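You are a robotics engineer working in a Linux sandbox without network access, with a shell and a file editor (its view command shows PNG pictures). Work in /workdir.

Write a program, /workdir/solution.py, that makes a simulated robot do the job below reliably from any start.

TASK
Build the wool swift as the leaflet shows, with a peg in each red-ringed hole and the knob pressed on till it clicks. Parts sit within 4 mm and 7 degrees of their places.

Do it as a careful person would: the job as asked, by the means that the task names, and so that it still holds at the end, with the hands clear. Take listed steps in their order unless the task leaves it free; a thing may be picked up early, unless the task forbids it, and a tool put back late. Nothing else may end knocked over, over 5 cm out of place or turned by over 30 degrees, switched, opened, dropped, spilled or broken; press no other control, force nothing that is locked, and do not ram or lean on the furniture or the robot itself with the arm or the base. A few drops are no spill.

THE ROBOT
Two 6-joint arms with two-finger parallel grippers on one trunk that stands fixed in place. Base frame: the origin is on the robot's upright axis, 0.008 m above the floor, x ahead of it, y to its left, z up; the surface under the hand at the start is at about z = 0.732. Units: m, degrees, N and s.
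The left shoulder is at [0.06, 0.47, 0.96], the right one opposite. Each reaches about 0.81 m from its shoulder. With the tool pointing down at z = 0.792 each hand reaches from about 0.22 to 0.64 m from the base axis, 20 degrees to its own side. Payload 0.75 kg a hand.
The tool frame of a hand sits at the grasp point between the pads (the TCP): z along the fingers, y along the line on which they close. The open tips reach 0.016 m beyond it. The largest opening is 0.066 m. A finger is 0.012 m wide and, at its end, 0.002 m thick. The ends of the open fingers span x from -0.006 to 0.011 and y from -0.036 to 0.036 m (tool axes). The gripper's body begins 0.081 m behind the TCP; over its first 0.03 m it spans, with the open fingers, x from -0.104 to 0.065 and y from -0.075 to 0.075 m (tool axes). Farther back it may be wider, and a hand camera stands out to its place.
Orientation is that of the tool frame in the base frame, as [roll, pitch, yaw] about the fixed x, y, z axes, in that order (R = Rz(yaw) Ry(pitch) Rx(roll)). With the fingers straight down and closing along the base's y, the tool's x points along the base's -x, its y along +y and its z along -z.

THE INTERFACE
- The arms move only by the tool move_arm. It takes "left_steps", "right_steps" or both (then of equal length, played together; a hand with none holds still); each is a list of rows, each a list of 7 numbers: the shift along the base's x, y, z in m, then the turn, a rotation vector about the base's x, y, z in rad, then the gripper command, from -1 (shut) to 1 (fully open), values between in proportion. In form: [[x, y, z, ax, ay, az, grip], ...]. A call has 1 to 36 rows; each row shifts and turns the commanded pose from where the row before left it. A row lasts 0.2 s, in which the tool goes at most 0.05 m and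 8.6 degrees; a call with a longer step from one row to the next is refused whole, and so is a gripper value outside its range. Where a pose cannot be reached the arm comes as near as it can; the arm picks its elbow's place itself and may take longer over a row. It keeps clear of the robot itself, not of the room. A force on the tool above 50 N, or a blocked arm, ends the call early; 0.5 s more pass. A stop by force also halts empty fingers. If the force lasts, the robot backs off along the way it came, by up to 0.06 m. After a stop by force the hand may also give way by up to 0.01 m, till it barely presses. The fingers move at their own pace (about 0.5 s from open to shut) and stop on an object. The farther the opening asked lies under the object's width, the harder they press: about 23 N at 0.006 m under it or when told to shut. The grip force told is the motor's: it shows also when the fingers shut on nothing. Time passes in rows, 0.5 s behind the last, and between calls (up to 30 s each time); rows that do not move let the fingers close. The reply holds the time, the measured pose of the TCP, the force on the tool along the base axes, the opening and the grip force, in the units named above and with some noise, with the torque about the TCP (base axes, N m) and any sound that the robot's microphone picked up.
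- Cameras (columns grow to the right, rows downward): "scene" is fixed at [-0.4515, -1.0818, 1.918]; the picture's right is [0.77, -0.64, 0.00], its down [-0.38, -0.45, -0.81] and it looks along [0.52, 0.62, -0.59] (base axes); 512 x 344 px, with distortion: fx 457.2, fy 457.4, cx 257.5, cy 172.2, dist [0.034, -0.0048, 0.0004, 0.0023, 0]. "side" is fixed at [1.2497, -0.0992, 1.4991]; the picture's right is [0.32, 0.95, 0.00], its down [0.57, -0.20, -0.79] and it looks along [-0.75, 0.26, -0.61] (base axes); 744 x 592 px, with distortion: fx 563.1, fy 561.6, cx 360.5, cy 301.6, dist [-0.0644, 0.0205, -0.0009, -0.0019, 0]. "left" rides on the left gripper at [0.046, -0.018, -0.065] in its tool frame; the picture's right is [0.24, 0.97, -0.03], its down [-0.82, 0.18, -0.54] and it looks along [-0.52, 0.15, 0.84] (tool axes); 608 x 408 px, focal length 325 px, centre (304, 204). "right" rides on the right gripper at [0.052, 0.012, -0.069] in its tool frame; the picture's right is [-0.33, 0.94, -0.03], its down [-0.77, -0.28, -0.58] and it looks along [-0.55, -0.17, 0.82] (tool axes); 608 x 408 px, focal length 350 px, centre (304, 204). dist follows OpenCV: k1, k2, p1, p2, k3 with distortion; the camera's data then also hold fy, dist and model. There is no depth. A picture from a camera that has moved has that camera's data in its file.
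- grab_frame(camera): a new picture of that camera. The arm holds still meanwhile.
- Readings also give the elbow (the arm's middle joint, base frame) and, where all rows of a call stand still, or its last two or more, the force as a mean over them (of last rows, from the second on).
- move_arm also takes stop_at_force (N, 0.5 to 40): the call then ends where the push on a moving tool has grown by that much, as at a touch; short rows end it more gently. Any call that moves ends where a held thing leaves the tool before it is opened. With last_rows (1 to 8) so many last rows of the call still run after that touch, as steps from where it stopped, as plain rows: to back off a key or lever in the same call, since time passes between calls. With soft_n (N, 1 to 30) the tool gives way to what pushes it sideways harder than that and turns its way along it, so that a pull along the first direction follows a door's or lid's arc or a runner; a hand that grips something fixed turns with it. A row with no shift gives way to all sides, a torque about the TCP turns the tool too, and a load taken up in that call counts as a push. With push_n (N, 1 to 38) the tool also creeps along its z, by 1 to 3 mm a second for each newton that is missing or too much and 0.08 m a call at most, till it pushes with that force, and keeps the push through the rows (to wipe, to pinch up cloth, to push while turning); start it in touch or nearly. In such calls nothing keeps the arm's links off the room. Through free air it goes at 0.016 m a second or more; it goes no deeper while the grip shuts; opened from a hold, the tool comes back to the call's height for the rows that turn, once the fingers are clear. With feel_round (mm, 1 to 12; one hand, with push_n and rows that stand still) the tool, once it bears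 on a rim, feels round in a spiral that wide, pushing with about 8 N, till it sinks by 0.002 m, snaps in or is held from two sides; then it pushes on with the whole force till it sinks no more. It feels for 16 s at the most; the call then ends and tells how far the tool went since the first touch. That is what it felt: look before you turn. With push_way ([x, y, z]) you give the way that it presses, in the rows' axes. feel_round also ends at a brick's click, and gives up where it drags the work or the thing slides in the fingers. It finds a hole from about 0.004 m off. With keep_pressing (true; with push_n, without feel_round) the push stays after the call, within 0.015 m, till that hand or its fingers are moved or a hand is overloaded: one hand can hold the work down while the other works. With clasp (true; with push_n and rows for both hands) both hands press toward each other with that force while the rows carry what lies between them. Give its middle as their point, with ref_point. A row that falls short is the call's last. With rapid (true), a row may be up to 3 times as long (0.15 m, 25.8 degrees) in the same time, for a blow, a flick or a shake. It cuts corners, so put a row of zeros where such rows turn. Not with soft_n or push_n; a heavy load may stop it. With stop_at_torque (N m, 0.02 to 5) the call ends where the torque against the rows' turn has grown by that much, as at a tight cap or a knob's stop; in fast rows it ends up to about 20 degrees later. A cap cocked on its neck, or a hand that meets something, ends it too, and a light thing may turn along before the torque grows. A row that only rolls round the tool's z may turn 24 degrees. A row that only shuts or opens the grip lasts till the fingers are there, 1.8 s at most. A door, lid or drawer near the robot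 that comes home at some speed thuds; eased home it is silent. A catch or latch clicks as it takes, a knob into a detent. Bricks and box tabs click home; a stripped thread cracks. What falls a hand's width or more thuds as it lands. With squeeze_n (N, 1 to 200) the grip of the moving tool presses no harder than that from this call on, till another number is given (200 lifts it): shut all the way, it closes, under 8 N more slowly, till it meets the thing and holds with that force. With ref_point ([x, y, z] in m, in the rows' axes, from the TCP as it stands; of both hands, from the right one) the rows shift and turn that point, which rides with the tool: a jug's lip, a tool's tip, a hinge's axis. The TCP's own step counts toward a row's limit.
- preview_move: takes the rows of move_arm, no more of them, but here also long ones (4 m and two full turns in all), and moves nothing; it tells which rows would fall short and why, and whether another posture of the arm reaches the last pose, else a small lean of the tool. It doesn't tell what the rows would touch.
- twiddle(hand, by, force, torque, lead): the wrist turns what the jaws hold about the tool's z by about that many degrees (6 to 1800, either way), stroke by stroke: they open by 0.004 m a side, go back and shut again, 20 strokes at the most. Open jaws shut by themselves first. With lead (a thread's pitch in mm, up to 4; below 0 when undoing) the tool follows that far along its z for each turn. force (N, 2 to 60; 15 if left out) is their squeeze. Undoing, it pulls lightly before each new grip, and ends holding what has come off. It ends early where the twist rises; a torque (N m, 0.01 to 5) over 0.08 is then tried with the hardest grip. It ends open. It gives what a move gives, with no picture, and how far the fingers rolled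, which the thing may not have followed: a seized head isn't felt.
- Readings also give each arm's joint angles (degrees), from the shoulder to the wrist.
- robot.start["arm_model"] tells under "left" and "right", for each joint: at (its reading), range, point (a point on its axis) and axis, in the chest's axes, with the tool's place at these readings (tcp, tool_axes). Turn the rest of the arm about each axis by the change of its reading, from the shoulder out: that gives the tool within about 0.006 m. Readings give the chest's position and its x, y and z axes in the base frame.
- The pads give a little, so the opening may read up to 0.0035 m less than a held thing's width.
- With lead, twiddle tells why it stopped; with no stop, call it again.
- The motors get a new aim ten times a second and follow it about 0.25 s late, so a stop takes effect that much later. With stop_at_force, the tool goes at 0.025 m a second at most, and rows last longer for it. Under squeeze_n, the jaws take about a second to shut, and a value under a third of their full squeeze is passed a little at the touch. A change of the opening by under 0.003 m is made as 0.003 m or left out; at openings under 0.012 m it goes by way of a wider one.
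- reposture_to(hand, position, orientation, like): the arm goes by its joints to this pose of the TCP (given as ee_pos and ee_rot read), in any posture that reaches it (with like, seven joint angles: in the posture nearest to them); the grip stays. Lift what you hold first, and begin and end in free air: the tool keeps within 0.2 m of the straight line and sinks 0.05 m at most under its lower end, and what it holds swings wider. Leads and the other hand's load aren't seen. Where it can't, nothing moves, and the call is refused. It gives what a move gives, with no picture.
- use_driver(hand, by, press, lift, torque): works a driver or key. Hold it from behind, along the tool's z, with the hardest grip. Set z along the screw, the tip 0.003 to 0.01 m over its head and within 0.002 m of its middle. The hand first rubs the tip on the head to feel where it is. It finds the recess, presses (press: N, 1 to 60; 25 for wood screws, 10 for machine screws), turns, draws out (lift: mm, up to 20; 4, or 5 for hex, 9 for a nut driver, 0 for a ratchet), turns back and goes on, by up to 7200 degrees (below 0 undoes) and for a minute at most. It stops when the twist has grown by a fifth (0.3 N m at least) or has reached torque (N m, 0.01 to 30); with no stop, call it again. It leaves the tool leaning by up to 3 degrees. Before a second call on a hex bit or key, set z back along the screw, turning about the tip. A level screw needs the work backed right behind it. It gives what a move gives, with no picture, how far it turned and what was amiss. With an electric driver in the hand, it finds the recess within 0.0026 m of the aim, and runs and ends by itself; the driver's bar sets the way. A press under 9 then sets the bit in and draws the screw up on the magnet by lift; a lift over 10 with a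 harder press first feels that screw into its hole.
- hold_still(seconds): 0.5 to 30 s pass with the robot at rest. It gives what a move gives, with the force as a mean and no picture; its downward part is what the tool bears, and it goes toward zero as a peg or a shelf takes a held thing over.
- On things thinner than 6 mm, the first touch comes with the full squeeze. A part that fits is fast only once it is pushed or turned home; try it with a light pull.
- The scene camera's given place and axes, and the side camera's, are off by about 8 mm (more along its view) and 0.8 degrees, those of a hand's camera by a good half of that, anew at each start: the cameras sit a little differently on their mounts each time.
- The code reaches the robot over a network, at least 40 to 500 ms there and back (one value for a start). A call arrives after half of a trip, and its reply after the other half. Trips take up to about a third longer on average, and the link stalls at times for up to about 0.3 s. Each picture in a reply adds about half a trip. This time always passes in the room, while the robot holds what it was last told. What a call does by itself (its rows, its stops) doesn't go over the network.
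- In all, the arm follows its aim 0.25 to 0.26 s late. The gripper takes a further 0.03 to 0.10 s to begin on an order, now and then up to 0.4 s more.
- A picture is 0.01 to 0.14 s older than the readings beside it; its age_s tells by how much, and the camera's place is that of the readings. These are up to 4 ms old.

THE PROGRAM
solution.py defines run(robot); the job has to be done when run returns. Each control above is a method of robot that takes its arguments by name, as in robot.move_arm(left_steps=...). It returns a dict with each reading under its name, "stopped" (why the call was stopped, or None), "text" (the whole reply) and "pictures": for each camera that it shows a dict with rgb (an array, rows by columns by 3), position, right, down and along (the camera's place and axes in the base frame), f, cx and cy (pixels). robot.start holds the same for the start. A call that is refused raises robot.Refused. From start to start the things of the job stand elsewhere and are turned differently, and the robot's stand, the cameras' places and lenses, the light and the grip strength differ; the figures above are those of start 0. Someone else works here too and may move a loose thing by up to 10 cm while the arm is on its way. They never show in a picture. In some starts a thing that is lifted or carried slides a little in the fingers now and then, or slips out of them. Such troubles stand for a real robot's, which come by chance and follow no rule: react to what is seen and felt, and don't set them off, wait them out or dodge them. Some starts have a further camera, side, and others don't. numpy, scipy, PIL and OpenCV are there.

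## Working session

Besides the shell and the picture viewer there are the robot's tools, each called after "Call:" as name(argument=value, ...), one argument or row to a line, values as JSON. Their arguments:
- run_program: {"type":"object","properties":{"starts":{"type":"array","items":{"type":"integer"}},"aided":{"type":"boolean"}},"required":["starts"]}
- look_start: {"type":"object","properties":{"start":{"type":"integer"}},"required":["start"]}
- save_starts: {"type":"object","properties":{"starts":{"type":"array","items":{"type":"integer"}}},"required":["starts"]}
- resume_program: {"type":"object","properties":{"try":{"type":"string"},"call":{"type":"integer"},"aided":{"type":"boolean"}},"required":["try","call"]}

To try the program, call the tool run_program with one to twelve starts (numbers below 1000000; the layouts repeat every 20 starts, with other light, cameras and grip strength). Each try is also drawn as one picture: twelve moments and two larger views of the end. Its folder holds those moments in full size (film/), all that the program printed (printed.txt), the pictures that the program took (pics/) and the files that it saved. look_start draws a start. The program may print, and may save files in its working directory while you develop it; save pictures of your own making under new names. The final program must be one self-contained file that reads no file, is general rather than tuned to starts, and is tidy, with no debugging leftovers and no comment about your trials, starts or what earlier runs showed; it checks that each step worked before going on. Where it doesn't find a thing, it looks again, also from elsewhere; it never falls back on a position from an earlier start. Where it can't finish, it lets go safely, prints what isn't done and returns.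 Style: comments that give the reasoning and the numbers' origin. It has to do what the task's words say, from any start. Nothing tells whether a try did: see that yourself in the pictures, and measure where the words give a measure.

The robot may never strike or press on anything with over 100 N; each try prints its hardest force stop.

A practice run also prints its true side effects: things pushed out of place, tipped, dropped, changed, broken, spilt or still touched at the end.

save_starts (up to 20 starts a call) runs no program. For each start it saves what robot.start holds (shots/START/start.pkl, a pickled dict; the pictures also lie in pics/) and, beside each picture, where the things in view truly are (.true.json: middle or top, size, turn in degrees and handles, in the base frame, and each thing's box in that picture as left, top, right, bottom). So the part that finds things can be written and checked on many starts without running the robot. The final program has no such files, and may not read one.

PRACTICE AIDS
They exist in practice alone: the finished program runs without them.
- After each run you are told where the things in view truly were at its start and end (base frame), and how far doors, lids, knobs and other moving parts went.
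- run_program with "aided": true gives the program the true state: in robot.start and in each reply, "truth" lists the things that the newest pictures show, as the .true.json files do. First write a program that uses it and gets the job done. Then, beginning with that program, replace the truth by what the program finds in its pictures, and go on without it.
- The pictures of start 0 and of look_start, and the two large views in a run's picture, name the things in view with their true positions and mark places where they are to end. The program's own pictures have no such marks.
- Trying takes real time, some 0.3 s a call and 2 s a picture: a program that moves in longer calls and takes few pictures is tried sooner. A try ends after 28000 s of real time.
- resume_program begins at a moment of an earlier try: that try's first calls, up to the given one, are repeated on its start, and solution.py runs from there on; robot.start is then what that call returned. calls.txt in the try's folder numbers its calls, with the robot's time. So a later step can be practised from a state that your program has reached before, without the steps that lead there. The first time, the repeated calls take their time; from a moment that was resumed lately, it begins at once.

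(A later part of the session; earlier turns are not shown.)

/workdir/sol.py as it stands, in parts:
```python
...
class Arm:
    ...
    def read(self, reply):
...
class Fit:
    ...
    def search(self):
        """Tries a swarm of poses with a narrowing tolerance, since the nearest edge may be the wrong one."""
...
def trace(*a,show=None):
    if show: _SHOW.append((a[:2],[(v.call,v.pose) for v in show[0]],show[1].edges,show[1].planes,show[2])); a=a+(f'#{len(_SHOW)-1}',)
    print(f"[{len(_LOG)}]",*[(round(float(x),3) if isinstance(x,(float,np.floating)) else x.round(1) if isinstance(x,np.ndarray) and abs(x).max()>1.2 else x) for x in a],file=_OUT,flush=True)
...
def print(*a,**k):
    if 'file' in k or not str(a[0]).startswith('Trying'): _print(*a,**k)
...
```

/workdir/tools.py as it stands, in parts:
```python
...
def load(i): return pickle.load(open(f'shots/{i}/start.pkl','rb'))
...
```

```bash
cd /workdir && sed -n 420,480p src/70_build.py; cat src/65_hands.py
```

```text
            self.track(bar, views, spreads(5, 1, 1, 4), [shifted(bar.pose, way) for way in (0, *0.012 * spokes(6))])
        for bar in [bar for bar in (self.dark_arm, self.light_arm) if bar.mounted][:1]:
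            turns = [bar.pose @ pose(axes=rot_z(turn * DEG)) for turn in range(-40, 41, 5)]
            self.track(bar, views, spreads(2, 1, 2, 3), turns)
        if self.dark_arm.mounted:   # the arms have some play against each other
            self.refit(self.light_arm, views)
        # The top part holds those under it in place, and the knob, once it has clicked, holds them all.
        for part in [part for part in reversed(mounted) if part in self.pegs or not self.clicked]:
            guesses = [part.pose, self.seat_of(part).pose]
            part.mounted = self.refit(part, views, guesses=guesses) and self.is_seated(part)
            if part.mounted and part in self.stack:
                break
        self.disturbed = False

    # ---- the whole job

    def next_part(self):
        """The first part that is not mounted, or of the pegs the one tried least; None if that is hopeless."""
        self.knob.mounted = self.clicked
        waiting = [part for part in self.stack if not part.mounted]
        waiting += sorted((peg for peg in self.pegs if not peg.mounted), key=lambda peg: peg.tries // 2)
        return waiting[0] if waiting and waiting[0].tries < PATIENCE else None

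    def build(self):
        self.take_stock()
        for _ in range(PATIENCE * len(self.parts)):
            try:
                if self.disturbed or not self.next_part():
                    self.check_swift()
                part = self.next_part()
                if part is None:
                    return
                part.tries += 1
                self.mount(part)
            except Setback as setback:
                trace("SETBACK", setback)
                print(f"Trying again: {setback}.")
                with contextlib.suppress(Setback):
                    self.recover()

    def leave(self):
        """Takes the hands away, empty, and tells what is not done."""
        for _ in range(3):
            with contextlib.suppress(Setback):
                if self.carrier:
                    self.put_back(self.carrier)
            with contextlib.suppress(Setback):
                self.recover()
        missing = [part.name for part in self.parts if not part.mounted] if self.parts else ["all parts"]
        trace("END", missing)
        print(f"Not mounted: {', '.join(missing)}." if missing else "The swift is built.")


def run(robot):
    builder = Builder(robot)
    try:
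        builder.build()
    except (Setback, robot.Refused) as setback:
        trace("SETBACK", setback)
        print(f"Cannot go on: {setback}.")
    builder.leave()
# ---------------------------------------------------------------- picking up and putting down

LIFT = 35 * MM                           # clears the deepest hole that a part may stand in
HOVER = 16 * MM                          # how far over its first touch a held part is looked at
PLAYS = np.array([26, 18, 12, 7]) * MM   # how much wider than a part the fingers open; the more, the safer


class Seat:
    """Where a part is to go: its pose there, how far above that it first touches, and what it goes onto."""

    def __init__(self, frame, depth=0.0, bases=(), mouth=None):
        self.pose, self.depth, self.bases = frame, depth, bases
        self.slant = np.zeros(3) if mouth is None else (mouth - frame[:3, 3]) * [1, 1, 0] / depth

    def at(self, height):
        """The part's pose at this height on its way in."""
        return shifted(self.pose, height * UP + self.slant * np.clip(height, 0, self.depth))


class Handler(Bench):
    """Takes parts from where they lie to where they are wanted."""

    @property
    def carrier(self):
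        """The arm that holds a part, if any does."""
        return next((arm for arm in self.arms if arm.held), None)

    def track(self, base, views, spread=spreads(3, 1, 1, 3), guesses=()):
        """Corrects the pose of a part of the swift, and of all that moves with it; tells whether it is seen."""
        before = base.pose
        seen = self.refit(base, views, spread, guesses)
        for rider in base.riders:
            if rider.mounted and rider is not base:
                rider.pose = base.pose @ inverse(before) @ rider.pose
        return seen

    # ---- planning

    def hand_for(self, arm, part, frame, grip, rise=LIFT, openings=None):
        """The cost of the best way round to have a grip on a part at this pose, and its (tool pose, opening).

        The hand has to be able to back off along its fingers, and to rise so far with the part.
        """
        obstacles = self.bodies(part)
        untouchable = self.fixtures + self.ground + [it.body for it in self.parts if it.mounted and it is not part]

        def awkwardness(option):
            tool = option[0]
            return (arm.strain(part.withdrawn(tool, grip)) + arm.strain(shifted(tool, rise * UP))) / 4

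        def crowding(option):
            tool, opening = option
            bodies = arm.bodies(arm.reach(tool), opening)
            fingers, rest = skin_of(bodies[:2]), skin_of(bodies[2:])
            # A finger that brushes a loose neighbour only pushes it aside; anything more is out of the question.
            if clearance(fingers, untouchable, MM) < 0.5 * MM:
                return np.inf
            backed_off = skin_of(arm.bodies(arm.reach(part.withdrawn(tool, grip)), opening)[2:])
            beside_fingers = clearance(fingers, obstacles, 0.02)
            beside_rest = clearance(np.r_[rest, backed_off], obstacles + self.ground, 0.03)
            if beside_fingers < -4 * MM or beside_rest < 3 * MM:
                return np.inf
            return 3 * np.exp(-beside_fingers / (4 * MM)) + 4 * np.exp(-beside_rest / (8 * MM))

        tools = part.equivalents(frame) @ grip
        from_above = (abs(tools[:, 2, 1]) < part.slant) & (tools[:, 2, 2] < -0.45)
        strains = [(arm.strain(tool), tool) for tool in tools[from_above]]
        return cheapest([(strain + 0.2 * rank ** 2, (tool, opening)) for strain, tool in strains
                         for rank, opening in enumerate(openings or part.girth + PLAYS)], awkwardness, crowding)

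    def way_out(self, arm, part, take):
        """The tool poses that lift a gripped part, after drawing it out if it lies under the swift; or None."""
        def is_free(shifts, things):
            return all(clearance(points + shift, things, 3 * MM) > 2 * MM
                       for start, end in zip(shifts, shifts[1:]) for shift in np.linspace(start, end, 8)[1:])

        points = skin_of(arm.bodies(arm.reach(take), part.width)[:3] + [part.body])
        roofs = [each.body for each in self.parts if each.mounted and each.pose[2, 3] > part.middle[2]]
        if is_free([0 * UP, LIFT * UP], roofs):
            return [shifted(take, LIFT * UP)]
        for distance, direction in itertools.product((0.02, 0.05, 0.09), spokes(8)):
            # It is lifted 10 mm farther out than it need be, since the arm strays.
            ways = [np.cumsum([5 * MM * UP, (distance + spare) * direction, LIFT * UP], 0) for spare in (0, 0.01)]
            tools = [shifted(take, shift) for shift in ways[1]]
            if max(map(arm.strain, tools)) < np.inf and all(is_free(way, self.bodies(part)) for way in ways):
                return tools
        return None

    def plan_grip(self, part, seat):
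        """The best way to take a part to a seat, as (arm, grip, tool pose, opening); or None."""
        least, best = np.inf, None
        grips = sorted(part.grips(part.pose), key=lambda pair: pair[0])
        for (cost, grip), arm in itertools.product(grips, self.arms):
            if cost >= least:
                break
            taking, hand = self.hand_for(arm, part, part.pose, grip)
            if cost + taking < least:
                # Whatever went wrong with an earlier grip may do so again, so unlike ones are preferred.
                cost += sum(2 * np.exp(-norm(twist_between(hand[0], take) / np.repeat([0.02, 20 * DEG], 3)))
                            for take in part.takes)
                cost += 0 if self.way_out(arm, part, hand[0]) else 50
                cost += taking + self.hand_for(arm, part, seat.pose, grip, seat.depth + HOVER)[0]
                if cost < least:
                    least, best = cost, (arm, grip, *hand)
        trace("plan", part.name, "cost", least)
        return best

    def holds_at(self, part, frame):
        """All the arms and grips that get at a part at this pose, with their costs."""
        options = [(cost + self.hand_for(arm, part, frame, grip)[0], (arm, grip))
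                   for cost, grip in part.grips(frame) for arm in self.arms]
        return [option for option in options if option[0] < np.inf]

    def free_places(self, part):
        """Poses for a part on free felt, within easy reach of one hand or midway between both."""
        others = self.bodies(part) + self.clutter
        grid = itertools.product(np.linspace(-0.12, 0.12, 7), np.linspace(-0.36, 0.36, 19), [0])
        spots = apply(self.board, np.array(list(grid)))
        for turn, axes in itertools.product(range(0, 360, 30), part.attitudes()):
            frames = [pose(spot, rot_z(turn * DEG)) @ resting(part.shape, axes, 0) for spot in spots]
            rooms = np.array([clearance(apply(frame, part.shape.skin), others, 0.12) for frame in frames])
            for handy in itertools.product((0.33, 0.45), (-0.33, -0.18, 0, 0.18, 0.33)):
                best = np.argmin(norm(spots[:, :2] - handy) - 1.5 * rooms + (rooms < ROOM))
                if rooms[best] >= ROOM:
                    yield frames[best]

    def stopover(self, part, seat):
        """A free place on the felt where a part can be gripped anew, if no single grip takes it to its seat.

        The hand can turn a part by a quarter at a time, so one that is upside down is first laid on its side.
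        """
        def leg(holds, frame):
            return cheapest(holds, lambda hold: self.hand_for(hold[0], part, frame, hold[1])[0])[0]

        legs = [functools.partial(leg, self.holds_at(part, frame)) for frame in (part.pose, seat.pose)]
        _, frame = cheapest([(0, frame) for frame in self.free_places(part)], *legs)
        if frame is None:
            raise Setback(f"no grip takes the {part.name} to its seat")
        trace("stopover", part.name, frame[:3, 3], frame[:3, 2], _)
        return Seat(frame)

    # ---- picking up

    def pick_up(self, part, views, arm, grip, take, opening):
        """Grips a part that these views have shown, as planned, and lifts it."""
        def approach():
            self.park(arm.other)
            arm.opening = opening
            self.travel(arm, part.withdrawn(take, grip))

        def still_there():
            views.append(View(arm))
            hidden = views[-1].shows(apply(part.pose, part.shape.skin), self.bodies(part)).mean() < 0.1
            return hidden or self.refit(part, views[-1:], spreads(1, 0.5, 0.5, 1)) and self.refit(part, views)

        def drift():
            return apply(part.pose, point) - apply(take, PAD)

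        def give_up(reason):
            arm.glide(part.withdrawn(take, grip))
            raise Setback(reason)

        trace("grip", part.name, arm.name, "at", apply(grip, PAD) / MM, "lean", np.arctan2(grip[0, 2], -grip[2, 2]) / DEG, "play", (opening - part.girth) / MM, "take", arm.joints_for(take) / DEG)
        part.takes.append(take)
        way_out = self.way_out(arm, part, take)
        if way_out is None:
            raise Setback(f"the {part.name} cannot be drawn out from under the swift")
        point = apply(inverse(part.pose) @ take, PAD)
        approach()
        # Someone may have moved it meanwhile. From straight above a pale peg may not show on the pale rack, though.
        if not still_there():
            if not self.recognise(part, views) or norm(drift()) > 3 * MM:
                raise Setback(f"the {part.name} has moved")
            approach()
        take = shifted(take, drift())
        arm.settle(part.withdrawn(take, grip), PAD, 1.5 * MM, 3 * MM, 4)
        arm.glide(take @ pose(-3 * MM * UP))
        arm.settle(take, PAD, 1.5 * MM, 2 * MM, 4)
        if not still_there():
            give_up(f"the {part.name} is not seen between the fingers")
        take = shifted(take, drift())
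        arm.settle(take, PAD, 1.2 * MM, 1.5 * MM, 6)
        trace("take miss", arm.miss(take, PAD) / MM)
        if norm(arm.miss(take, PAD)) > 4 * MM:
            give_up(f"the fingers do not get round the {part.name}")
        arm.set_opening(0)
        trace("gap", arm.gap / MM, part.width / MM)
        if not arm.grips(part, grip):
            arm.set_opening(opening)
            give_up(f"the fingers missed the {part.name}")
        arm.held, arm.hold = part, inverse(grip)
        for tool in way_out:
            arm.glide(shifted(tool, (take - part.takes[-1])[:3, 3]), 6 * MM)   # slowly, as it may stand in a hole

    def hand_over(self, giver):
        """Passes a bar that was taken from its underside or its edge to the other hand, which takes it from its top."""
        part, taker = giver.held, giver.other
        opening, back = part.girth + PLAYS[0], pose(-0.07 * UP)
        grips = [(cost, grip) for cost, each in part.grips(np.eye(4)) for grip in part.equivalents(np.eye(4)) @ each]
        place = np.array([0.38, 0, self.level + 0.27])   # in free air, where both hands are at ease
        options = []
        for angles in itertools.product(range(0, 91, 15), range(-60, 61, 20), range(0, 360, 30)):
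            give = pose(place, leaning(giver, place, *angles))
            strain = giver.strain(give) + giver.strain(give @ back)
            for cost, grip in grips if strain < np.inf else ():
                take = give @ giver.hold @ grip
                options.append((cost + strain + taker.strain(take) + taker.strain(take @ back), (give, grip)))

        def crowding(option):
            frame = option[0] @ giver.hold
            one, other = [arm.bodies(arm.reach(tool), opening) + arm.bodies(arm.reach(tool @ back), opening)
                          for arm, tool in ((giver, option[0]), (taker, frame @ option[1]))]
            if clearance(skin_of(one + other + [(part.shape, frame)]), self.bodies() + self.ground, 0.05) < 0.05:
                return np.inf
            room = clearance(skin_of(one), other, 0.05)
            return (0.05 / room - 1) ** 2 if room > ROOM else np.inf

        _, choice = cheapest(options, crowding)
        if choice is None:
            raise Setback(f"the hands cannot turn the {part.name} over")
        give, grip = choice
        trace("hand over", _, giver.joints_for(give) / DEG, taker.joints_for(give @ giver.hold @ grip) / DEG, (give @ giver.hold)[:3, 0])
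        self.travel(giver, give)
        taker.opening = opening
        self.travel(taker, give @ giver.hold @ grip @ back, has_priority=False)
        if self.check_load(giver, Seat(part.pose), [View(giver), View(taker)]) > 2 * MM:
            raise Setback(f"the {part.name} cannot be made out")
        take = giver.tool @ giver.hold @ grip
        taker.glide(part.withdrawn(take, grip))
        taker.settle(part.withdrawn(take, grip), PAD, 2 * MM, 2 * MM, 4)
        taker.glide(take)
        taker.settle(take, PAD, MM, MM, 6)
        taker.set_opening(0)
        if taker.grips(part, grip):
            giver.held, taker.held, taker.hold = None, part, inverse(grip)
        free = self.carrier.other
        free.set_opening(opening)
        free.glide(free.tool @ back)
        if free is taker:
            raise Setback(f"the fingers missed the {part.name}")

    # ---- putting down

    def check_load(self, arm, seat, views):
        """Corrects how the part sits in the fingers and where its bases stand; returns how uncertain that stays."""
        part, pads = arm.held, arm.tool @ pose(PAD)
        # The pads fix the part sideways; it may slide between them and swivel about the line that they close on.
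        spread = [4 * MM, 0.7 * MM, 5 * MM, DEG, 5 * DEG, DEG, 0]
        for x, swivel, z in itertools.product((0, -2, 2), repeat=3):
            guess = moved(pads, np.array([x, 0, z, 0, swivel, 0, 0]) * spread) @ pose(-PAD) @ arm.hold
            fit = Fit(part.shape, guess, pads, spread, views, self.bodies())
            trace("hold", part.name, (x, swivel, z), "support", fit.support, "state", fit.state * [4, .7, 5, 1, 5, 1, 0], "doubt", fit.doubt(np.zeros(3)) / MM, show=(views, part.shape, fit.pose))
            if fit.support > (PLAIN if x or swivel or z else SEEN) * part.contrast:
                arm.hold = inverse(arm.tool) @ fit.pose
                if not all([self.track(base, views) for base in seat.bases]):
                    break
                doubts = [base.doubt((inverse(base.pose) @ seat.pose)[:3, 3]) for base in seat.bases[:1]]
                trace("   doubts", fit.doubt(np.zeros(3)) / MM, np.array(doubts or [0]) / MM)
                return max([fit.doubt(np.zeros(3)), *doubts])
        return np.inf

    def swept(self, arm, seat):
        """The room that an arm takes up as it puts its part into a seat and backs off."""
        down = self.tool_for(arm, seat.pose)
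        return [(shape, tool @ inverse(arm.tool) @ frame) for shape, frame in arm.bodies(arm.joints, FULL_OPENING)
                for tool in (down, arm.held.withdrawn(down, inverse(arm.hold)))]

    def inspect_load(self, arm, seat):
        """Checks the part over its seat, with the other hand as an onlooker."""
        part, views = arm.held, [View(arm)]
        near = part.shape.skin[norm(part.shape.skin[:, :2]) < 0.06]
        points = np.concatenate([apply(frame, near) for frame in (arm.tool @ arm.hold, seat.pose)])
        for enough in (0.5 * MM, 0.6 * MM, 0.8 * MM):
            views.append(self.look(points, views, [arm.other], 0.2, self.swept(arm, seat)))
            if self.check_load(arm, seat, views) < enough:
                return
        raise Setback(f"the {part.name} or its seat cannot be made out")

    @staticmethod
    def tool_for(arm, frame):
        """The tool pose nearest to the present one that has the held part at a pose, or at one that is as good."""
        turn = bearing((inverse(frame) @ arm.tool @ arm.hold)[:3, 1]) - np.pi / 2
        if isinstance(arm.held, Bar):
            turn -= wrap(turn, np.pi)
        return frame @ pose(axes=rot_z(turn)) @ inverse(arm.hold)

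    def hand_at(self, arm, seat):
        """The (tool pose, opening) with which an arm can put its part into a seat as it holds it; or None."""
        return self.hand_for(arm, arm.held, seat.pose, inverse(arm.hold), seat.depth + HOVER)[1]

    def carry(self, arm, seat):
        """Takes the held part to just above a seat; returns how far the fingers may open there."""
        hand = self.hand_at(arm, seat)
        if hand is None:
            raise Setback(f"the {arm.held.name} cannot be put there as it is held")
        tool, opening = hand
        trace("put", arm.joints_for(tool) / DEG)
        self.park(arm.other)
        self.travel(arm, shifted(tool, (seat.depth + HOVER) * UP))
        if not arm.still_holds():
            raise Setback(f"the {arm.held.name} has slipped")
        return opening

    def lower(self, arm, seat):
        """Lowers the held part into its seat, with a light push at most; tells whether it is well in."""
        turned = inverse(seat.pose) @ self.tool_for(arm, seat.pose)
        height = arm.sink(lambda over: seat.at(over) @ turned, arm.hold[:3, 3], seat.depth, 1.2 * MM, (0, 0, 2, 4, 6))
        arm.follow([arm.joints])   # takes the push off, or the hand would drop as it opens
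        return height < max(3 * MM, seat.depth / 5)

    def let_go(self, arm, opening):
        part, here = arm.held, arm.tool
        part.pose, arm.held = here @ arm.hold, None
        arm.set_opening(opening)
        arm.glide(part.withdrawn(here, inverse(arm.hold)))

    def lay_down(self, arm, place):
        """Puts the held part down where a millimetre does not matter."""
        opening = self.carry(arm, place)
        with contextlib.suppress(Setback):
            self.inspect_load(arm, place)
        self.lower(arm, place)
        self.let_go(arm, opening)

    def put_back(self, arm):
        """Returns the held part to where it was taken from, which may be a hole, or else lays it on free felt."""
        part = arm.held
        _, frame = cheapest([(0, part.pose)] + [(20, frame) for frame in self.free_places(part)],
                            lambda frame: self.hand_for(arm, part, frame, inverse(arm.hold))[0])
        if frame is None:
            raise Setback(f"there is no place to lay the {part.name}")
        self.lay_down(arm, Seat(frame, LIFT - HOVER))

    def recover(self):
        """After a setback: sees whether a hand still holds its part, and takes the hands out of the way."""
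        arm = self.carrier
        if arm:
            arm.set_opening(0)
            if not arm.still_holds():
                print(f"The {arm.held.name} slipped out of the fingers.")
                trace("DROPPED", arm.held.name)
                under = arm.tool @ arm.hold
                arm.held.pose, arm.held = shifted(under, (self.level - under[2, 3]) * UP), None
        for arm in self.arms:
            with contextlib.suppress(Unreachable):
                if arm.tool[2, 3] < self.level + 0.12:
                    arm.glide(shifted(arm.tool, 0.05 * UP))
        for arm in self.arms:
            with contextlib.suppress(Unreachable):
                self.park(arm)
```

```bash
cd /workdir && cat src/00_head.py src/20_arm.py
```

```text
"""Builds the wool swift: foot, cross foot, spindle, bush, light arm, dark arm, knob, four pegs.

The readings of the arms are degrees off and the holes leave about a millimetre, so the program first
calibrates both arms and hand cameras on the grain of the board's felt. It then finds the parts by fitting
their shapes to the edges in the pictures. Each part is looked at again before it is gripped, in the fingers
over its seat, and after it is let go; a step that did not work is done again from wherever the part lies.

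Units are metres and radians; poses are 4 x 4 matrices in the base frame.
"""
import contextlib
import functools
import itertools

import cv2
import numpy as np
from scipy.spatial import ConvexHull
from scipy.spatial.transform import Rotation

MM = 0.001
DEG = np.pi / 180
UP = np.array([0.0, 0.0, 1.0])


class Setback(Exception):
    """A step went wrong in a way that a fresh look and another try may mend."""


class Unreachable(Setback):
    """A move was not begun, because there is no safe way to make it."""


# ---------------------------------------------------------------- geometry

def rot(vector):
    """Rotation matrix of a rotation vector."""
    return cv2.Rodrigues(np.asarray(vector, float))[0]


def rotvec(matrix):
    return Rotation.from_matrix(matrix).as_rotvec()


def rot_x(angle):
    return rot([angle, 0, 0])


def rot_y(angle):
    return rot([0, angle, 0])


def rot_z(angle):
    return rot([0, 0, angle])


def pose(position=(0, 0, 0), axes=None):
    result = np.eye(4)
    result[:3, 3] = position
    if axes is not None:
        result[:3, :3] = axes
    return result


def inverse(frame):
    return pose(-frame[:3, 3] @ frame[:3, :3], frame[:3, :3].T)


def apply(frame, points):
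    return np.asarray(points) @ frame[:3, :3].T + frame[:3, 3]


def shifted(frame, shift):
    return pose(frame[:3, 3] + shift, frame[:3, :3])


def moved(frame, twist):
    """The frame shifted along and turned about its own axes."""
    return frame @ pose(twist[:3], rot(twist[3:6]))


def twist_between(start, end):
    """The twist for which moved(start, twist) is end."""
    step = inverse(start) @ end
    return np.r_[step[:3, 3], rotvec(step[:3, :3])]


def norm(vectors):
    return np.sqrt(np.sum(np.square(vectors), axis=-1))


def unit(vectors):
    return vectors / np.maximum(norm(vectors), 1e-12)[..., None]


def bearing(vector):
    return np.arctan2(vector[1], vector[0])


def wrap(angle, period=2 * np.pi):
    return (angle + period / 2) % period - period / 2


def tilt_of(frame):
    return np.arccos(np.clip(frame[2, 2], -1, 1))


def blur(image, sigma):
    return cv2.GaussianBlur(image, (0, 0), sigma)


def vertex_offset(before, peak, after):
    """Where a parabola through three equally spaced values has its top, from the middle one."""
    return 0.5 * (before - after) / np.minimum(before + after - 2 * peak, -1e-9)


# ---------------------------------------------------------------- the arms

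# Link lengths as robot.start["arm_model"] gives them; its third joint is a dummy.
JOINTS = [0, 1, 3, 4, 5, 6]
UPPER_ARM = np.array([0.05955, 0.0, 0.3])
FOREARM = 0.3
WRIST_TO_TCP = 0.1997
# The part of the joints' ranges that keeps off a straight elbow and a straight wrist, and the part that is easy.
USABLE = np.array([[-120, -70, 28, -130, 10, -172], [120, 70, 168, 130, 122, 172]]) * DEG
EASY = np.array([[-80, -30, 70, -40, 35, -90], [80, 52, 140, 40, 100, 90]]) * DEG
FINGERS_DOWN = np.diag([-1.0, 1.0, -1.0])
STIFFNESS = np.array([100, 230, 340, 75, 100, 10])   # of the joints in N m a radian, measured by pressing
FULL_OPENING, FULL_SQUEEZE = 0.066, 200
MAX_ROWS = 36


def eased(rows, gentleness):
    """The shares of a way that are done after each of at least so many rows, starting and ending slowly."""
    share = np.linspace(0, 1, int(np.ceil(rows - 0.01)) + 1)[1:]
    return share - gentleness * np.sin(2 * np.pi * share) / (2 * np.pi)


class Arm:
    """One arm: its kinematics, its calibration, and moves that make up for sag and friction."""

    def __init__(self, robot, name):
        self.robot, self.name = robot, name
        self.side = 1 if name == "left" else -1
        self.shoulder = np.array([0.06, 0.47 * self.side, 0.96])
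        self.other = None                # the other arm
        self.trim = np.zeros(6)          # what the command needs beyond the model of sag and friction
        self.heading = np.zeros(6)       # which way each joint was last driven
        self.opening, self.squeeze = FULL_OPENING, FULL_SQUEEZE
        self.held = None                 # the part in the fingers,
        self.hold = None                 # and its pose in the tool frame
        self.clicks = 0                  # how many were heard while this arm moved
        self.cast = np.ones(3)           # by how much its camera overdoes red, green and blue
        self.read(robot.start)
        self.mount = inverse(self.read_pose) @ told_camera_pose(robot.start["pictures"][name])
        self.set_errors(np.zeros(17))
        self.aim = self.joints.copy()
        self.command = self.forward(self.joints + self.lead(self.joints))

    def set_errors(self, errors):
        """Takes on a calibration: six joint zeros, the camera's twist on its mount, the base's shift and tilt."""
        self.errors, self.zero_error = errors, errors[:6]
        self.camera = moved(self.mount, errors[6:12])
        self.base = moved(pose(self.shoulder), np.r_[errors[12:], 0]) @ pose(-self.shoulder)

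    def read(self, reply):
        self.reply = reply
        axes = Rotation.from_euler("xyz", reply[self.name + "_ee_rot"], degrees=True).as_matrix()
        self.read_pose = pose(reply[self.name + "_ee_pos"], axes)
        # The pose is read ten times finer than the joint angles.
        joints = self.solve(self.read_pose)
        self.joints = np.array(reply[self.name + "_joint angles"])[JOINTS] * DEG if joints is None else joints
        self.gap = reply[self.name + "_finger_gap"]

    def links(self, joints):
        """Elbow, wrist and tool pose for these joint angles. The left arm's rolling joints are mirrored."""
        swing, shoulder, elbow, roll, pitch, spin = joints
        upper = rot_z(-self.side * swing) @ rot_y(shoulder)
        fore = upper @ rot_y(elbow)
        axes = fore @ rot_z(-self.side * roll) @ rot_y(pitch) @ rot_z(-self.side * spin)
        elbow_at = self.shoulder + upper @ UPPER_ARM
        wrist_at = elbow_at + fore[:, 2] * FOREARM
        return elbow_at, wrist_at, pose(wrist_at + axes[:, 2] * WRIST_TO_TCP, axes)

    def forward(self, joints):
        return self.links(joints)[2]

    def solve(self, tool):
        """Joint angles for a tool pose (elbow up, wrist bent down), or None if it is out of reach."""
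        wrist = tool[:3, 3] - tool[:3, 2] * WRIST_TO_TCP - self.shoulder
        distance, upper = norm(wrist), norm(UPPER_ARM)
        if not 0.1 < distance < upper + FOREARM:
            return None
        crank = np.arctan2(UPPER_ARM[0], UPPER_ARM[2])
        bend = np.arccos((distance ** 2 - upper ** 2 - FOREARM ** 2) / (2 * upper * FOREARM))
        shoulder = (np.arctan2(norm(wrist[:2]), wrist[2]) - crank
                    - np.arctan2(FOREARM * np.sin(bend), upper + FOREARM * np.cos(bend)))
        swing = bearing(wrist)
        rest = (rot_z(swing) @ rot_y(shoulder + bend + crank)).T @ tool[:3, :3]
        roll, spin = np.arctan2(rest[1, 2], rest[0, 2]), np.arctan2(rest[2, 1], -rest[2, 0])
        return np.array([-self.side * swing, shoulder, bend + crank, -self.side * roll, tilt_of(rest),
                         -self.side * spin])

    def tool_at(self, joints):
        """The true pose of the tool when the joints read these angles."""
        return self.base @ self.forward(joints + self.zero_error)

    @property
    def tool(self):
        return self.tool_at(self.joints)

    def joints_for(self, tool):
        """What the joints read with the tool at a true pose, or None if that is beyond their usable ranges."""
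        joints = self.solve(inverse(self.base) @ tool)
        if joints is None:
            return None
        joints -= self.zero_error
        return joints if np.all((joints > USABLE[0]) & (joints < USABLE[1])) else None

    def reach(self, tool):
        joints = self.joints_for(tool)
        if joints is None:
            raise Unreachable(f"the {self.name} arm cannot reach there")
        return joints

    def strain(self, tool):
        """How awkward a tool pose is: 0 if easy, infinite if it leaves a joint no room for corrections."""
        joints = self.joints_for(tool)
        if joints is None:
            return np.inf
        excess = np.maximum(((joints - EASY) / (USABLE - EASY)).max(0), 0)
        return excess @ excess if excess.max() < 0.85 else np.inf

    def bodies(self, joints, opening):
        """Both fingers, the hand and the forearm."""
        elbow, wrist, tool = self.links(joints + self.zero_error)
        tool = self.base @ tool
        finger = pose([0, opening / 2, 0])
        forearm = rot_z(bearing(wrist - self.shoulder)) @ rot_y(joints[1] + joints[2])
        return [(FINGER, tool @ finger), (FINGER, tool @ np.diag([1, -1, 1, 1]) @ finger), (HAND, tool),
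                (FOREARM_SHAPE, pose(elbow, forearm))]

    def laden(self, joints):
        """The arm's bodies with what it holds."""
        load = [(self.held.shape, self.tool_at(joints) @ self.hold)] if self.held else []
        return self.bodies(joints, max(self.gap, self.opening)) + load

    def lead(self, joints):
        """How far the command has to lie beyond the joint angles that the arm is to come to rest at.

        Measured on this robot: gravity pulls shoulder, elbow and wrist below their command. Friction leaves the
        heavy joints a dead band on either side, which at the shoulder grows with the reach (2.3 degrees at 0.55 m).
        """
        reach = norm(self.forward(joints)[:2, 3] - self.shoulder[:2])
        band = np.clip(3.0 * (reach - 0.22), 0.2, 1.1)
        sag = np.array([0, 0.2 - band, -0.42, 0, -0.35, 0])
        return (sag + self.heading * np.array([0.08, band, 0.15, 0, 0, 0.1])) * DEG

    def row_to(self, joints, wind_up=0.0):
        """The rows that take the command to where the joints read these angles, and by the wind-up beyond."""
        step = joints - self.aim
        self.heading = np.clip(self.heading + step / (0.12 * DEG), -1, 1)
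        self.aim = joints
        target = self.forward(joints + self.lead(joints) + self.trim + wind_up)
        twist = np.r_[target[:3, 3] - self.command[:3, 3], rotvec(target[:3, :3] @ self.command[:3, :3].T)]
        self.command = target
        count = int(max(norm(twist[:3]) / 0.048, norm(twist[3:]) / (8.3 * DEG))) + 1
        return [twist / count] * count

    def play(self, rows):
        grip = 2 * self.opening / FULL_OPENING - 1
        for first in range(0, len(rows), MAX_ROWS):
            steps = [[*map(float, row), float(grip)] for row in rows[first:first + MAX_ROWS]]
            self.read(self.robot.move_arm(**{self.name + "_steps": steps}, squeeze_n=self.squeeze))
            heard = str(self.reply.get("heard"))
            self.clicks += "click" in heard or "snap" in heard
            if "pop" in heard:   # the knob has come off again
                self.clicks = self.other.clicks = 0
            if self.reply["stopped"] or "out of reach" in self.reply["text"]:
                self.restart()
                raise Setback(f"the {self.name} arm did not get there: {self.reply['stopped'] or 'out of reach'}")

    def restart(self):
        """After a stop the robot goes on from where the arm stands."""
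        self.aim, self.command = self.joints.copy(), self.read_pose.copy()
        self.trim, self.heading = np.zeros(6), np.zeros(6)

    def follow(self, *ways):
        """Goes along ways of joint angles, one set to a row. The arm lags by a row, so it waits at the corners."""
        rows = []
        for way in filter(len, ways):
            rows += [row for joints in way for row in self.row_to(joints)] + [np.zeros(6)]
        self.play(rows)

    def move(self, *ways):
        """Follows longer ways through free air, and learns how the robot's command drifts from the one kept here."""
        self.trim = np.zeros(6)
        self.follow(*ways)
        aimed = self.forward(self.aim)
        self.command = moved(self.command, 0.3 * twist_between(aimed, self.read_pose))
        trace("   move miss", (self.read_pose - aimed)[:3, 3] / MM)

    def line(self, start, end, step=0.02):
        """The straight way between two true tool poses, slow near its ends, or None if it leaves the reach."""
        twist = twist_between(start, end)
        shares = eased(max(norm(twist[:3]) / step, norm(twist[3:]) / (6 * DEG)), 0.7)
        way = [self.joints_for(moved(start, twist * share)) for share in shares]
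        return None if any(joints is None for joints in way) else way

    def swing(self, start, end, step=0.035):
        """The way between two sets of joint angles when all joints turn evenly."""
        tools = [self.forward(joints) for joints in np.linspace(start, end, 7)]
        twists = np.array([twist_between(a, b) for a, b in zip(tools, tools[1:])])
        shares = eased(6 * max(norm(twists[:, :3]).max() / step, norm(twists[:, 3:]).max() / (6.5 * DEG)), 0.25)
        return [start + (end - start) * share for share in shares]

    def glide(self, goal, step=0.012):
        way = self.line(self.tool_at(self.aim), goal, step)
        if way is None:
            raise Unreachable(f"the {self.name} arm cannot reach there")
        self.follow(way)

    def miss(self, goal, point):
        """From where a point of the tool frame is to where it would be with the tool at the goal."""
        return apply(goal, point) - apply(self.tool, point)

    def response(self, joints, point, fine):
        """How the joints shift a point of the tool frame and turn the tool, and what they do best for a wanted twist.

        After any move the light joints come to rest some 0.2 degrees off by chance, so not all six coordinates
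        can be met. What counts is the point's place in plan; its height and the tool's turn count less.
        A fine move does without the shoulder, which is the jerkiest.
        """
        here = self.tool_at(joints)
        slope = np.array([np.r_[apply(tool, point) - apply(here, point), rotvec(tool[:3, :3] @ here[:3, :3].T)]
                          for tool in map(self.tool_at, joints + 1e-4 * np.eye(6))]).T / 1e-4
        slope[:, 1] *= not fine
        weighted = slope.T / np.array([0.3 * MM, 0.3 * MM, 0.6 * MM, 0.8 * DEG, 0.8 * DEG, 0.8 * DEG]) ** 2
        return slope, np.linalg.solve(weighted @ slope + np.eye(6) / DEG ** 2, weighted)

    def fine_way(self, goal, point):
        """The tool's pose by a point's height, as fine moves lower it to a goal; it pitches by some degrees."""
        joints = self.reach(goal)
        slope, cure = self.response(joints, point, fine=True)
        pitching, pivot = slope[3:] @ cure[:, 2], apply(goal, point)
        return lambda height: pose(pivot + height * UP, rot(height * pitching)) @ shifted(goal, -pivot)

    def nudge(self, goal, point, push=0, fine=False):
        """One correcting move that brings a point of the tool frame to where the goal pose has it.

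        For a push (N) straight down, each joint is wound up by its share of it: merely aiming lower would drag
        the work outward, since the joints are unequally stiff.
        """
        slope, cure = self.response(self.joints, point, fine)
        self.heading[1] *= not fine   # slackens the shoulder's command, so that it does not creep
        # What the last move left undone is partly chance and partly a lasting error: learn a third of it, but not
        # the height that the work holds the tool at, nor that which a sticking joint will soon make up for.
        undone = np.clip(self.aim - self.joints, -DEG, DEG)
        self.trim += (undone - cure[:, 2] * (slope[2] @ undone) if push or fine else undone) / 3
        self.trim = np.clip(self.trim, -1.5 * DEG, 1.5 * DEG)   # or a blocked hand would press ever harder
        self.aim = self.joints.copy()
        twist = np.r_[self.miss(goal, point), rotvec(goal[:3, :3] @ self.tool[:3, :3].T)]
        self.play(self.row_to(self.joints + cure @ twist, -push * slope[2] / STIFFNESS))

    def settle(self, goal, point, within, height_within=1.5 * MM, tries=10):
        """Nudges the tool till the point is at its place."""
        for _ in range(tries):
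            miss = self.miss(goal, point)
            if norm(miss[:2]) < within and abs(miss[2]) < height_within:
                break
            self.nudge(goal, point)

    def creep(self, goal, point):
        """Moves a point of the tool frame up or down by fine steps, till it has just passed its height at the goal."""
        start = -self.miss(goal, point)[2]
        for height in start - np.sign(start) * 0.8 * MM * np.arange(1, 20):
            self.nudge(shifted(goal, height * UP), point, fine=True)
            trace("   rest" if start > 0 else "   rise", -self.miss(goal, point) / MM)
            if self.miss(goal, point)[2] * start > 0:
                break

    def sink(self, way, point, top, bottom, pushes):
        """Lowers the tool in short steps along a way, which gives its pose by a height; returns the last height.

        It is lined up over the top, where it may first touch. It ends at the bottom, at a click, or when each of
        the pushes (N) in turn has failed to get it on.
        """
        def height():
            return -self.miss(way(0), point)[2]

        self.glide(way(top + 6 * MM))
        self.settle(way(top + 3.5 * MM), point, 0.7 * MM)
        trim, clicks, stalls = self.trim.copy(), self.clicks, 0
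        for _ in range(50):
            before = height()
            if before < bottom or stalls == len(pushes) or self.clicks > clicks:
                break
            push = pushes[stalls]
            self.nudge(way(before if push else max(before - 3 * MM, bottom - 1.5 * MM)), point, push)
            trace("   sink", push, height() / MM, self.miss(way(height()), point)[:2] / MM, self.reply[self.name + "_contact_force"])
            stalls = stalls + 1 if before - height() < (1.5 if push else 0.6) * MM else 0
            if not stalls and height() > bottom + 3 * MM:
                self.settle(way(height()), point, 1.3 * MM, tries=2)
        self.trim = trim
        return height()

    def set_opening(self, opening, squeeze=FULL_SQUEEZE):
        """Moves the fingers alone; they may take 0.5 s to begin and as long again to get there.

        The arm was seen to sag meanwhile if its rows are all zero, so they sway by less than its friction.
        """
        self.opening, self.squeeze = float(np.clip(opening, 0, FULL_OPENING)), squeeze
        self.play([np.r_[sway * MM * UP, 0, 0, 0] for sway in (0.2, 0.2, -0.2, -0.2)])

    def grips(self, part, grip):
        """Whether the shut fingers stand as far apart as the part is wide; the pads give by up to 3.5 mm."""
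        return -4.5 * MM < self.gap - part.span(grip) < 3 * MM

    def still_holds(self):
        return self.grips(self.held, inverse(self.hold))
```

```bash
cd /workdir && cat rel3.py; cat rel2.py | head -60; ls runs | awk -F_ '{print $1}' | uniq -c | tail -30 | tr '\n' ' '
```

```text
# rel3.py GLOB...: true drop of the peg at each release on the swift
import glob,sys,pickle,numpy as np,re,collections
rows=[]
for d in sorted(sum([glob.glob('runs/'+g) for g in sys.argv[1:]],[])):
    try: log=pickle.load(open(d+'/slim.pkl','rb'))
    except Exception: continue
    L=[(int(l[1:l.index(']')]),l) for l in open(d+'/trace.txt').read().splitlines() if l[:1]=='[']
    for i,(n,k,r) in enumerate(log):
        if n!='move_arm' or 'right_steps' not in k or k['right_steps'][0][6]<-.9: continue
        j=max([j for j in range(max(i-40,0),i) if 'right_steps' in log[j][1]],default=None)
        if j is None or log[j][1]['right_steps'][0][6]>-.9 or not .0095<log[j][2]['right_finger_gap']<.0135: continue
        T=lambda i,m:[x for x in log[i][2].get('truth') or [] if m in x['name']]
        p=np.array(r['right_ee_pos']); near=lambda i:min(T(i,'peg'),key=lambda x:np.linalg.norm(np.array(x['centre'])-p),default=None)
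        a,b=near(i-1),near(i); A=T(i-1,'arm')
        if not(a and b and len(A)==2 and T(i-1,'knob')) or a['tilt']>10: continue
        rad=np.subtract(a['centre'],A[0]['centre'])[:2]
        if not .095<np.linalg.norm(rad)<.125: continue
        ang=np.degrees(np.arctan2(rad[1],rad[0])); own=int(abs((ang-A[0]['yaw']+90)%180-90)>45)
        sc=A[0]['size'][0]/.335; drop=(np.mean([a['centre'][2],np.mean(a['foot_top_z'])])-np.mean([[x['centre'][2],np.mean(x['foot_top_z'])] for x in A]))*1e3-51.1*sc
        l=[l for c,l in L if i-2<=c<=i and re.search(' sink | ease ',l)]
        boom=np.linalg.norm(np.array(a['centre'])-b['centre'])>.008+max(drop,0)*1e-3 or b['tilt']>9
        rows.append((int(d[5:8]),int(d.split('start')[1]),i,bool(l) and 'sink' in l[-1],own,drop,a['tilt'],T(i-1,'knob')[0]['tilt'],A[own]['tilt'],A[1-own]['tilt'],log[j][2]['right_finger_force'],*(p-log[j][2]['right_ee_pos'])*1e3,boom))
R=np.array(rows,float); np.save('v/rel3.npy',R); np.set_printoptions(precision=1,suppress=True,linewidth=150)
def tab(name,c,edges,sel):
    r=R[sel]; print(name,'  '.join('%g..%g:%d/%d'%(a,b,r[(r[:,c]>=a)&(r[:,c]<b),-1].sum(),((r[:,c]>=a)&(r[:,c]<b)).sum()) for a,b in zip(edges,edges[1:])))
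E=[-9,-1,0,.5,1,1.5,2,2.5,3.5,6,12,30]; u=R[:,3]==0
tab('unsteadied',5,E,u); tab(' kt<=2',5,E,u&(R[:,7]<3)); tab('steadied',5,E,~u); s=R[:,5]<6
tab('dark',4,range(3),s); tab('tilt',6,range(6),s); tab('kt',7,range(7),s); tab('grip',10,[0,8,15,40],s)
print('run start call steadied dark drop tilt kt own other grip dxyz'); print(R[(R[:,-1]>0)&s][:,:-1])
print(R[R[:,0]==44][:,5])
# rel2.py GLOB...: table of all peg releases on the swift with true state before and after
import glob,sys,pickle,numpy as np,re
rows=[]
for d in sorted(sum([glob.glob('runs/'+g) for g in sys.argv[1:]],[])):
    try: log=pickle.load(open(d+'/slim.pkl','rb'))
    except Exception: continue
    L=[(int(l[1:l.index(']')]),l) for l in open(d+'/trace.txt').read().splitlines() if l[:1]=='[']
    for i,(n,k,r) in enumerate(log):
        if n!='move_arm' or 'right_steps' not in k or k['right_steps'][0][6]<-.9: continue
        j=max([j for j in range(max(i-40,0),i) if 'right_steps' in log[j][1]],default=None)
        if j is None or log[j][1]['right_steps'][0][6]>-.9 or not .0095<log[j][2]['right_finger_gap']<.0135: continue
        l=[l for c,l in L if i-2<=c<=i and re.search(' sink | ease ',l)]
        if not l: continue
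        T=lambda i,m:[x for x in log[i][2].get('truth') or [] if m in x['name']]
        p=np.array(r['right_ee_pos']); near=lambda i:min(T(i,'peg'),key=lambda x:np.linalg.norm(np.array(x['centre'])-p),default=None)
        a,b=near(i-1),near(i)
        if not(a and b and T(i-1,'arm') and T(i-1,'foot') and T(i-1,'knob')) or a['tilt']>10: continue
        c=lambda i,m:np.mean([x['centre'] for x in T(i,m)],0)*1e3
        rad=np.array(a['centre'])*1e3-c(i-1,'arm'); rad[2]=0
        if not 95<np.linalg.norm(rad)<125: continue
        rad/=np.linalg.norm(rad); tan=np.cross([0,0,1],rad)
        st=[l for c_,l in L if c_<=i and ' steady ' in l]; st=bool(st) and 'inf' not in st[-1]
        off=c(i-1,'knob')-c(i-1,'foot'); back=c(i,'knob')-c(i-1,'knob') if T(i,'knob') else np.zeros(3)
        free=sum(x['tilt']<5 and abs(x['centre'][2]-a['centre'][2])<.008 for x in T(i-1,'peg'))-1
        boom=np.linalg.norm(np.array(a['centre'])-b['centre'])>.008
        rows.append(dict(run=d[5:8],start=d.split('start')[1],call=i,how=('s' if st else '')+('e' if ' ease ' in l[-1] else ''),ring=int(np.degrees(np.arctan2(rad[1],rad[0]))),r=off@rad,t=off@tan,br=back@rad,bt=back@tan,tilt=a['tilt'],kt=T(i-1,'knob')[0]['tilt'],at=[x['tilt'] for x in T(i-1,'arm')],free=free,boom=boom,
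          dz=(p-log[j][2]['right_ee_pos'])*1e3,gap=log[j][2]['right_finger_gap'],size=a['size']))
pickle.dump(rows,open('v/rel.pkl','wb'))
import collections
print(len(rows),collections.Counter((r['how'],r['boom']) for r in rows))
for r in rows:
    if r['boom']: print({k:(np.round(v,1).tolist() if k in('r','t','br','bt','dz') else v) for k,v in r.items()})
for how in ('e','s','se'):
    R=[r for r in rows if r['how']==how]
    print(how,'off',collections.Counter(int(np.hypot(r['r'],r['t'])+.5) for r in R),'knob tilt',collections.Counter(r['kt'] for r in R),'ring',collections.Counter(int((r['ring']+35)%360//90) for r in R))
      3 015      12 016       1 017       1 018      12 019       1 020       1 021       1 022      12 023       1 024      12 025       1 026      12 027      12 028      10 029       1 030       1 031       1 032       1 033       1 034       1 035       1 036      10 037       1 038       1 039       1 040       1 041       1 042       1 043       1 044 
```

```bash
cd /workdir && grep -n "def ease_in" -A48 sol023.py | cut -c1-170; grep -n "PEG_FALL\|SINKING" sol023.py sol025.py sol027.py | head -20 | cut -c1-200
```

```text
1929:    def ease_in(self, arm):
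1930-        """Eases the held peg into its hole; tells whether it sits so deep, and so free of load, that it may be let go.
1931-
1932-        The arms tip under less than 0.4 N, which cannot be felt, and any jolt makes their pegs rattle out: a fall of
1933-        a few millimetres, or an arm that rocks back. So the peg is lowered by small steps, while both cameras watch
1934-        whether its ring sinks.
1935-        """
1936-        peg, tip = arm.held, arm.hold[:3, 3]
1937-        seat = self.seat_of(peg)
1938-        level, wanted = seat.pose[2, 3], seat.depth + 4 * MM   # of the untouched seat, and of the tip above that
1939-        way = arm.fine_way(self.tool_for(arm, seat.pose), tip)
1940-        arm.glide(way(wanted + 3 * MM), 6 * MM)
1941-        arm.settle(way(wanted), tip, MM)
1942-        for _ in range(40):
1943-            if self.check_load(arm, seat, [View(arm), View(arm.other)]) > MM:
1944-                break
1945-            seat, seen = self.seat_of(peg), arm.tool
1946-            to_go = (seen @ arm.hold)[2, 3] - seat.pose[2, 3]
1947-            if to_go > seat.depth:
1948-                level = seat.pose[2, 3]
1949-            sunk = level - seat.pose[2, 3]
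1950-            trace("ease", "to go", to_go / MM, "sunk", sunk / MM, "off", ((seen @ arm.hold) - seat.pose)[:2, 3] / MM, "wanted", wanted / MM, "tilt", tilt_of(seen @ a
1951-            if to_go < 1.5 * MM and sunk < SINKING:
1952-                return True
1953-            if to_go > seat.depth - 3.5 * MM:   # not yet in: the chamfers of hole and peg are 2 mm deep together
1954-                tip = arm.hold[:3, 3]
1955-                way = arm.fine_way(self.tool_for(arm, seat.at(sunk)), tip)
1956-                if sunk > 2 * SINKING or to_go > seat.depth and tilt_of(way(to_go) @ inverse(seen)) > 1.2 * DEG:
1957-                    break
1958-            for _ in range(6):
1959-                wanted += 0.6 * MM if sunk > SINKING else -0.6 * MM
1960-                arm.nudge(way(wanted), tip, fine=True)
1961-                if sunk > SINKING or abs(arm.miss(seen, tip)[2]) > 0.6 * MM:
1962-                    break
1963-        return False
1964-
1965-    def insert(self, arm):
1966-        """Puts the held part into its seat, and looks whether it is there."""
1967-        part = arm.held
1968-        opening = self.carry(arm, self.seat_of(part))
1969-        if part in self.pegs:
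1970-            arm.set_opening(0, PEG_SQUEEZE)
1971-        self.disturbed = True
1972-        for _ in range(3):
1973-            self.inspect_load(arm, self.seat_of(part))
1974-            seat = self.seat_of(part)
1975-            if self.ease_in(arm) if part in self.pegs else self.lower(arm, seat):
1976-                break
1977-            arm.glide(self.tool_for(arm, seat.at(seat.depth + HOVER)), 6 * MM)
sol023.py:1783:SINKING = 0.7 * MM        # twice what the cameras err by in a ring's height, half of what throws pegs out
sol023.py:1951:            if to_go < 1.5 * MM and sunk < SINKING:
sol023.py:1956:                if sunk > 2 * SINKING or to_go > seat.depth and tilt_of(way(to_go) @ inverse(seen)) > 1.2 * DEG:
sol023.py:1959:                wanted += 0.6 * MM if sunk > SINKING else -0.6 * MM
sol023.py:1961:                if sunk > SINKING or abs(arm.miss(seen, tip)[2]) > 0.6 * MM:
sol025.py:1816:SINKING = 0.7 * MM        # twice what the cameras err by in a ring's height, half of what throws pegs out
sol025.py:2027:            if to_go < 2.5 * MM and sunk < SINKING if inside else sunk > SINKING:
sol025.py:2033:                wanted += 0.6 * MM if sunk > SINKING else -0.6 * MM
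sol025.py:2035:                if sunk > SINKING or abs(arm.miss(seen, tip)[2]) > 0.6 * MM:
sol027.py:1566:PEG_FALL = 2.5 * MM                      # a peg that falls farther, or is pressed as it is let go, may rattle out
sol027.py:1845:        bottom = PEG_FALL if isinstance(arm.held, Peg) and seat.bases else 1.2 * MM
sol027.py:1897:SINKING = 0.7 * MM        # twice what the cameras err by in a ring's height, half of what throws pegs out
sol027.py:2107:            if to_go < PEG_FALL and sunk < SINKING if inside else sunk > SINKING:
sol027.py:2113:                wanted += 0.6 * MM if sunk > SINKING else -0.6 * MM
sol027.py:2115:                if sunk > SINKING or abs(arm.miss(seen, tip)[2]) > 0.6 * MM:
```

```bash
cd /workdir && export OMP_NUM_THREADS=1 && python rel3.py '02[3-9]_*' '03*' '04[0-3]*' | head -7 | cut -c1-220; cat > /tmp/q.py <<'E'
import numpy as np,re,glob
R=np.load('/workdir/v/rel3.npy'); out=[]
for r in R:
    if r[3]: continue
    d='/workdir/runs/%03d_start%d'%(r[0],r[1])
    L=[(int(l[1:l.index(']')]),l) for l in open(d+'/trace.txt').read().splitlines() if l[:1]=='[']
    l=[l for c,l in L if r[2]-2<=c<=r[2] and ' ease ' in l]
    if not l: continue
    m=re.search(r'to go (\S+) sunk (\S+)',l[-1]); t=re.search(r'tilt (\S+)',l[-1])
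    out.append((r[0],r[1],r[4],r[5],float(m[1]),float(m[2]),r[6],float(t[1]),r[7],r[-1]))
O=np.array(out); np.set_printoptions(precision=2,suppress=True,linewidth=150)
for own in (0,1):
    o=O[O[:,2]==own]; e=o[:,3]-(o[:,4]-o[:,5]); print(own,len(o),'true-(togo-sunk)',np.percentile(e,[5,25,50,75,95]),'true-togo',np.percentile(o[:,3]-o[:,4],[5,25,50,75,95]))
print('tilt true vs est'); 
for t in range(4): print(t,(O[:,6]==t).sum(),np.percentile(O[O[:,6]==t,7],[5,25,50,75,95]) if (O[:,6]==t).any() else '')
print(O[O[:,-1]>0])
E
python /tmp/q.py
```

```text
unsteadied -9..-1:0/1  -1..0:2/14  0..0.5:0/21  0.5..1:1/30  1..1.5:1/40  1.5..2:0/29  2..2.5:0/21  2.5..3.5:1/10  3.5..6:0/2  6..12:0/0  12..30:0/0
 kt<=2 -9..-1:0/1  -1..0:0/9  0..0.5:0/20  0.5..1:0/26  1..1.5:1/36  1.5..2:0/24  2..2.5:0/15  2.5..3.5:0/7  3.5..6:0/2  6..12:0/0  12..30:0/0
steadied -9..-1:0/0  -1..0:0/0  0..0.5:0/4  0.5..1:1/14  1..1.5:0/14  1.5..2:0/9  2..2.5:0/8  2.5..3.5:0/11  3.5..6:1/6  6..12:1/1  12..30:0/0
dark 0..1:0/116  1..2:7/118
tilt 0..1:2/106  1..2:1/115  2..3:2/10  3..4:2/3  4..5:0/0
kt 0..1:0/60  1..2:0/74  2..3:1/57  3..4:4/20  4..5:1/18  5..6:1/5
grip 0..8:7/230  8..15:0/4  15..40:0/0
0 92 true-(togo-sunk) [-0.57 -0.15  0.11  0.36  0.97] true-togo [-0.64 -0.21  0.04  0.32  0.83]
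1 73 true-(togo-sunk) [-1.12 -0.41  0.21  0.58  1.11] true-togo [-1.04 -0.38  0.17  0.43  1.02]
tilt true vs est
0 77 [0.14 0.25 0.45 0.66 0.93]
1 79 [0.37 0.57 0.86 1.07 1.45]
2 8 [1.24 1.32 1.4  1.51 1.58]
3 1 [2.17 2.17 2.17 2.17 2.17]
[[ 29.   191.     1.    -0.29   0.49  -0.18   0.     0.13   3.     1.  ]
 [ 37.   200.     1.     2.79   2.27   0.35   3.     2.17   4.     1.  ]
 [ 37.   212.     1.    -0.37   1.71   0.68   2.     1.2    5.     1.  ]
 [ 37.   213.     1.     1.3    1.77  -0.18   1.     1.43   2.     1.  ]]
```

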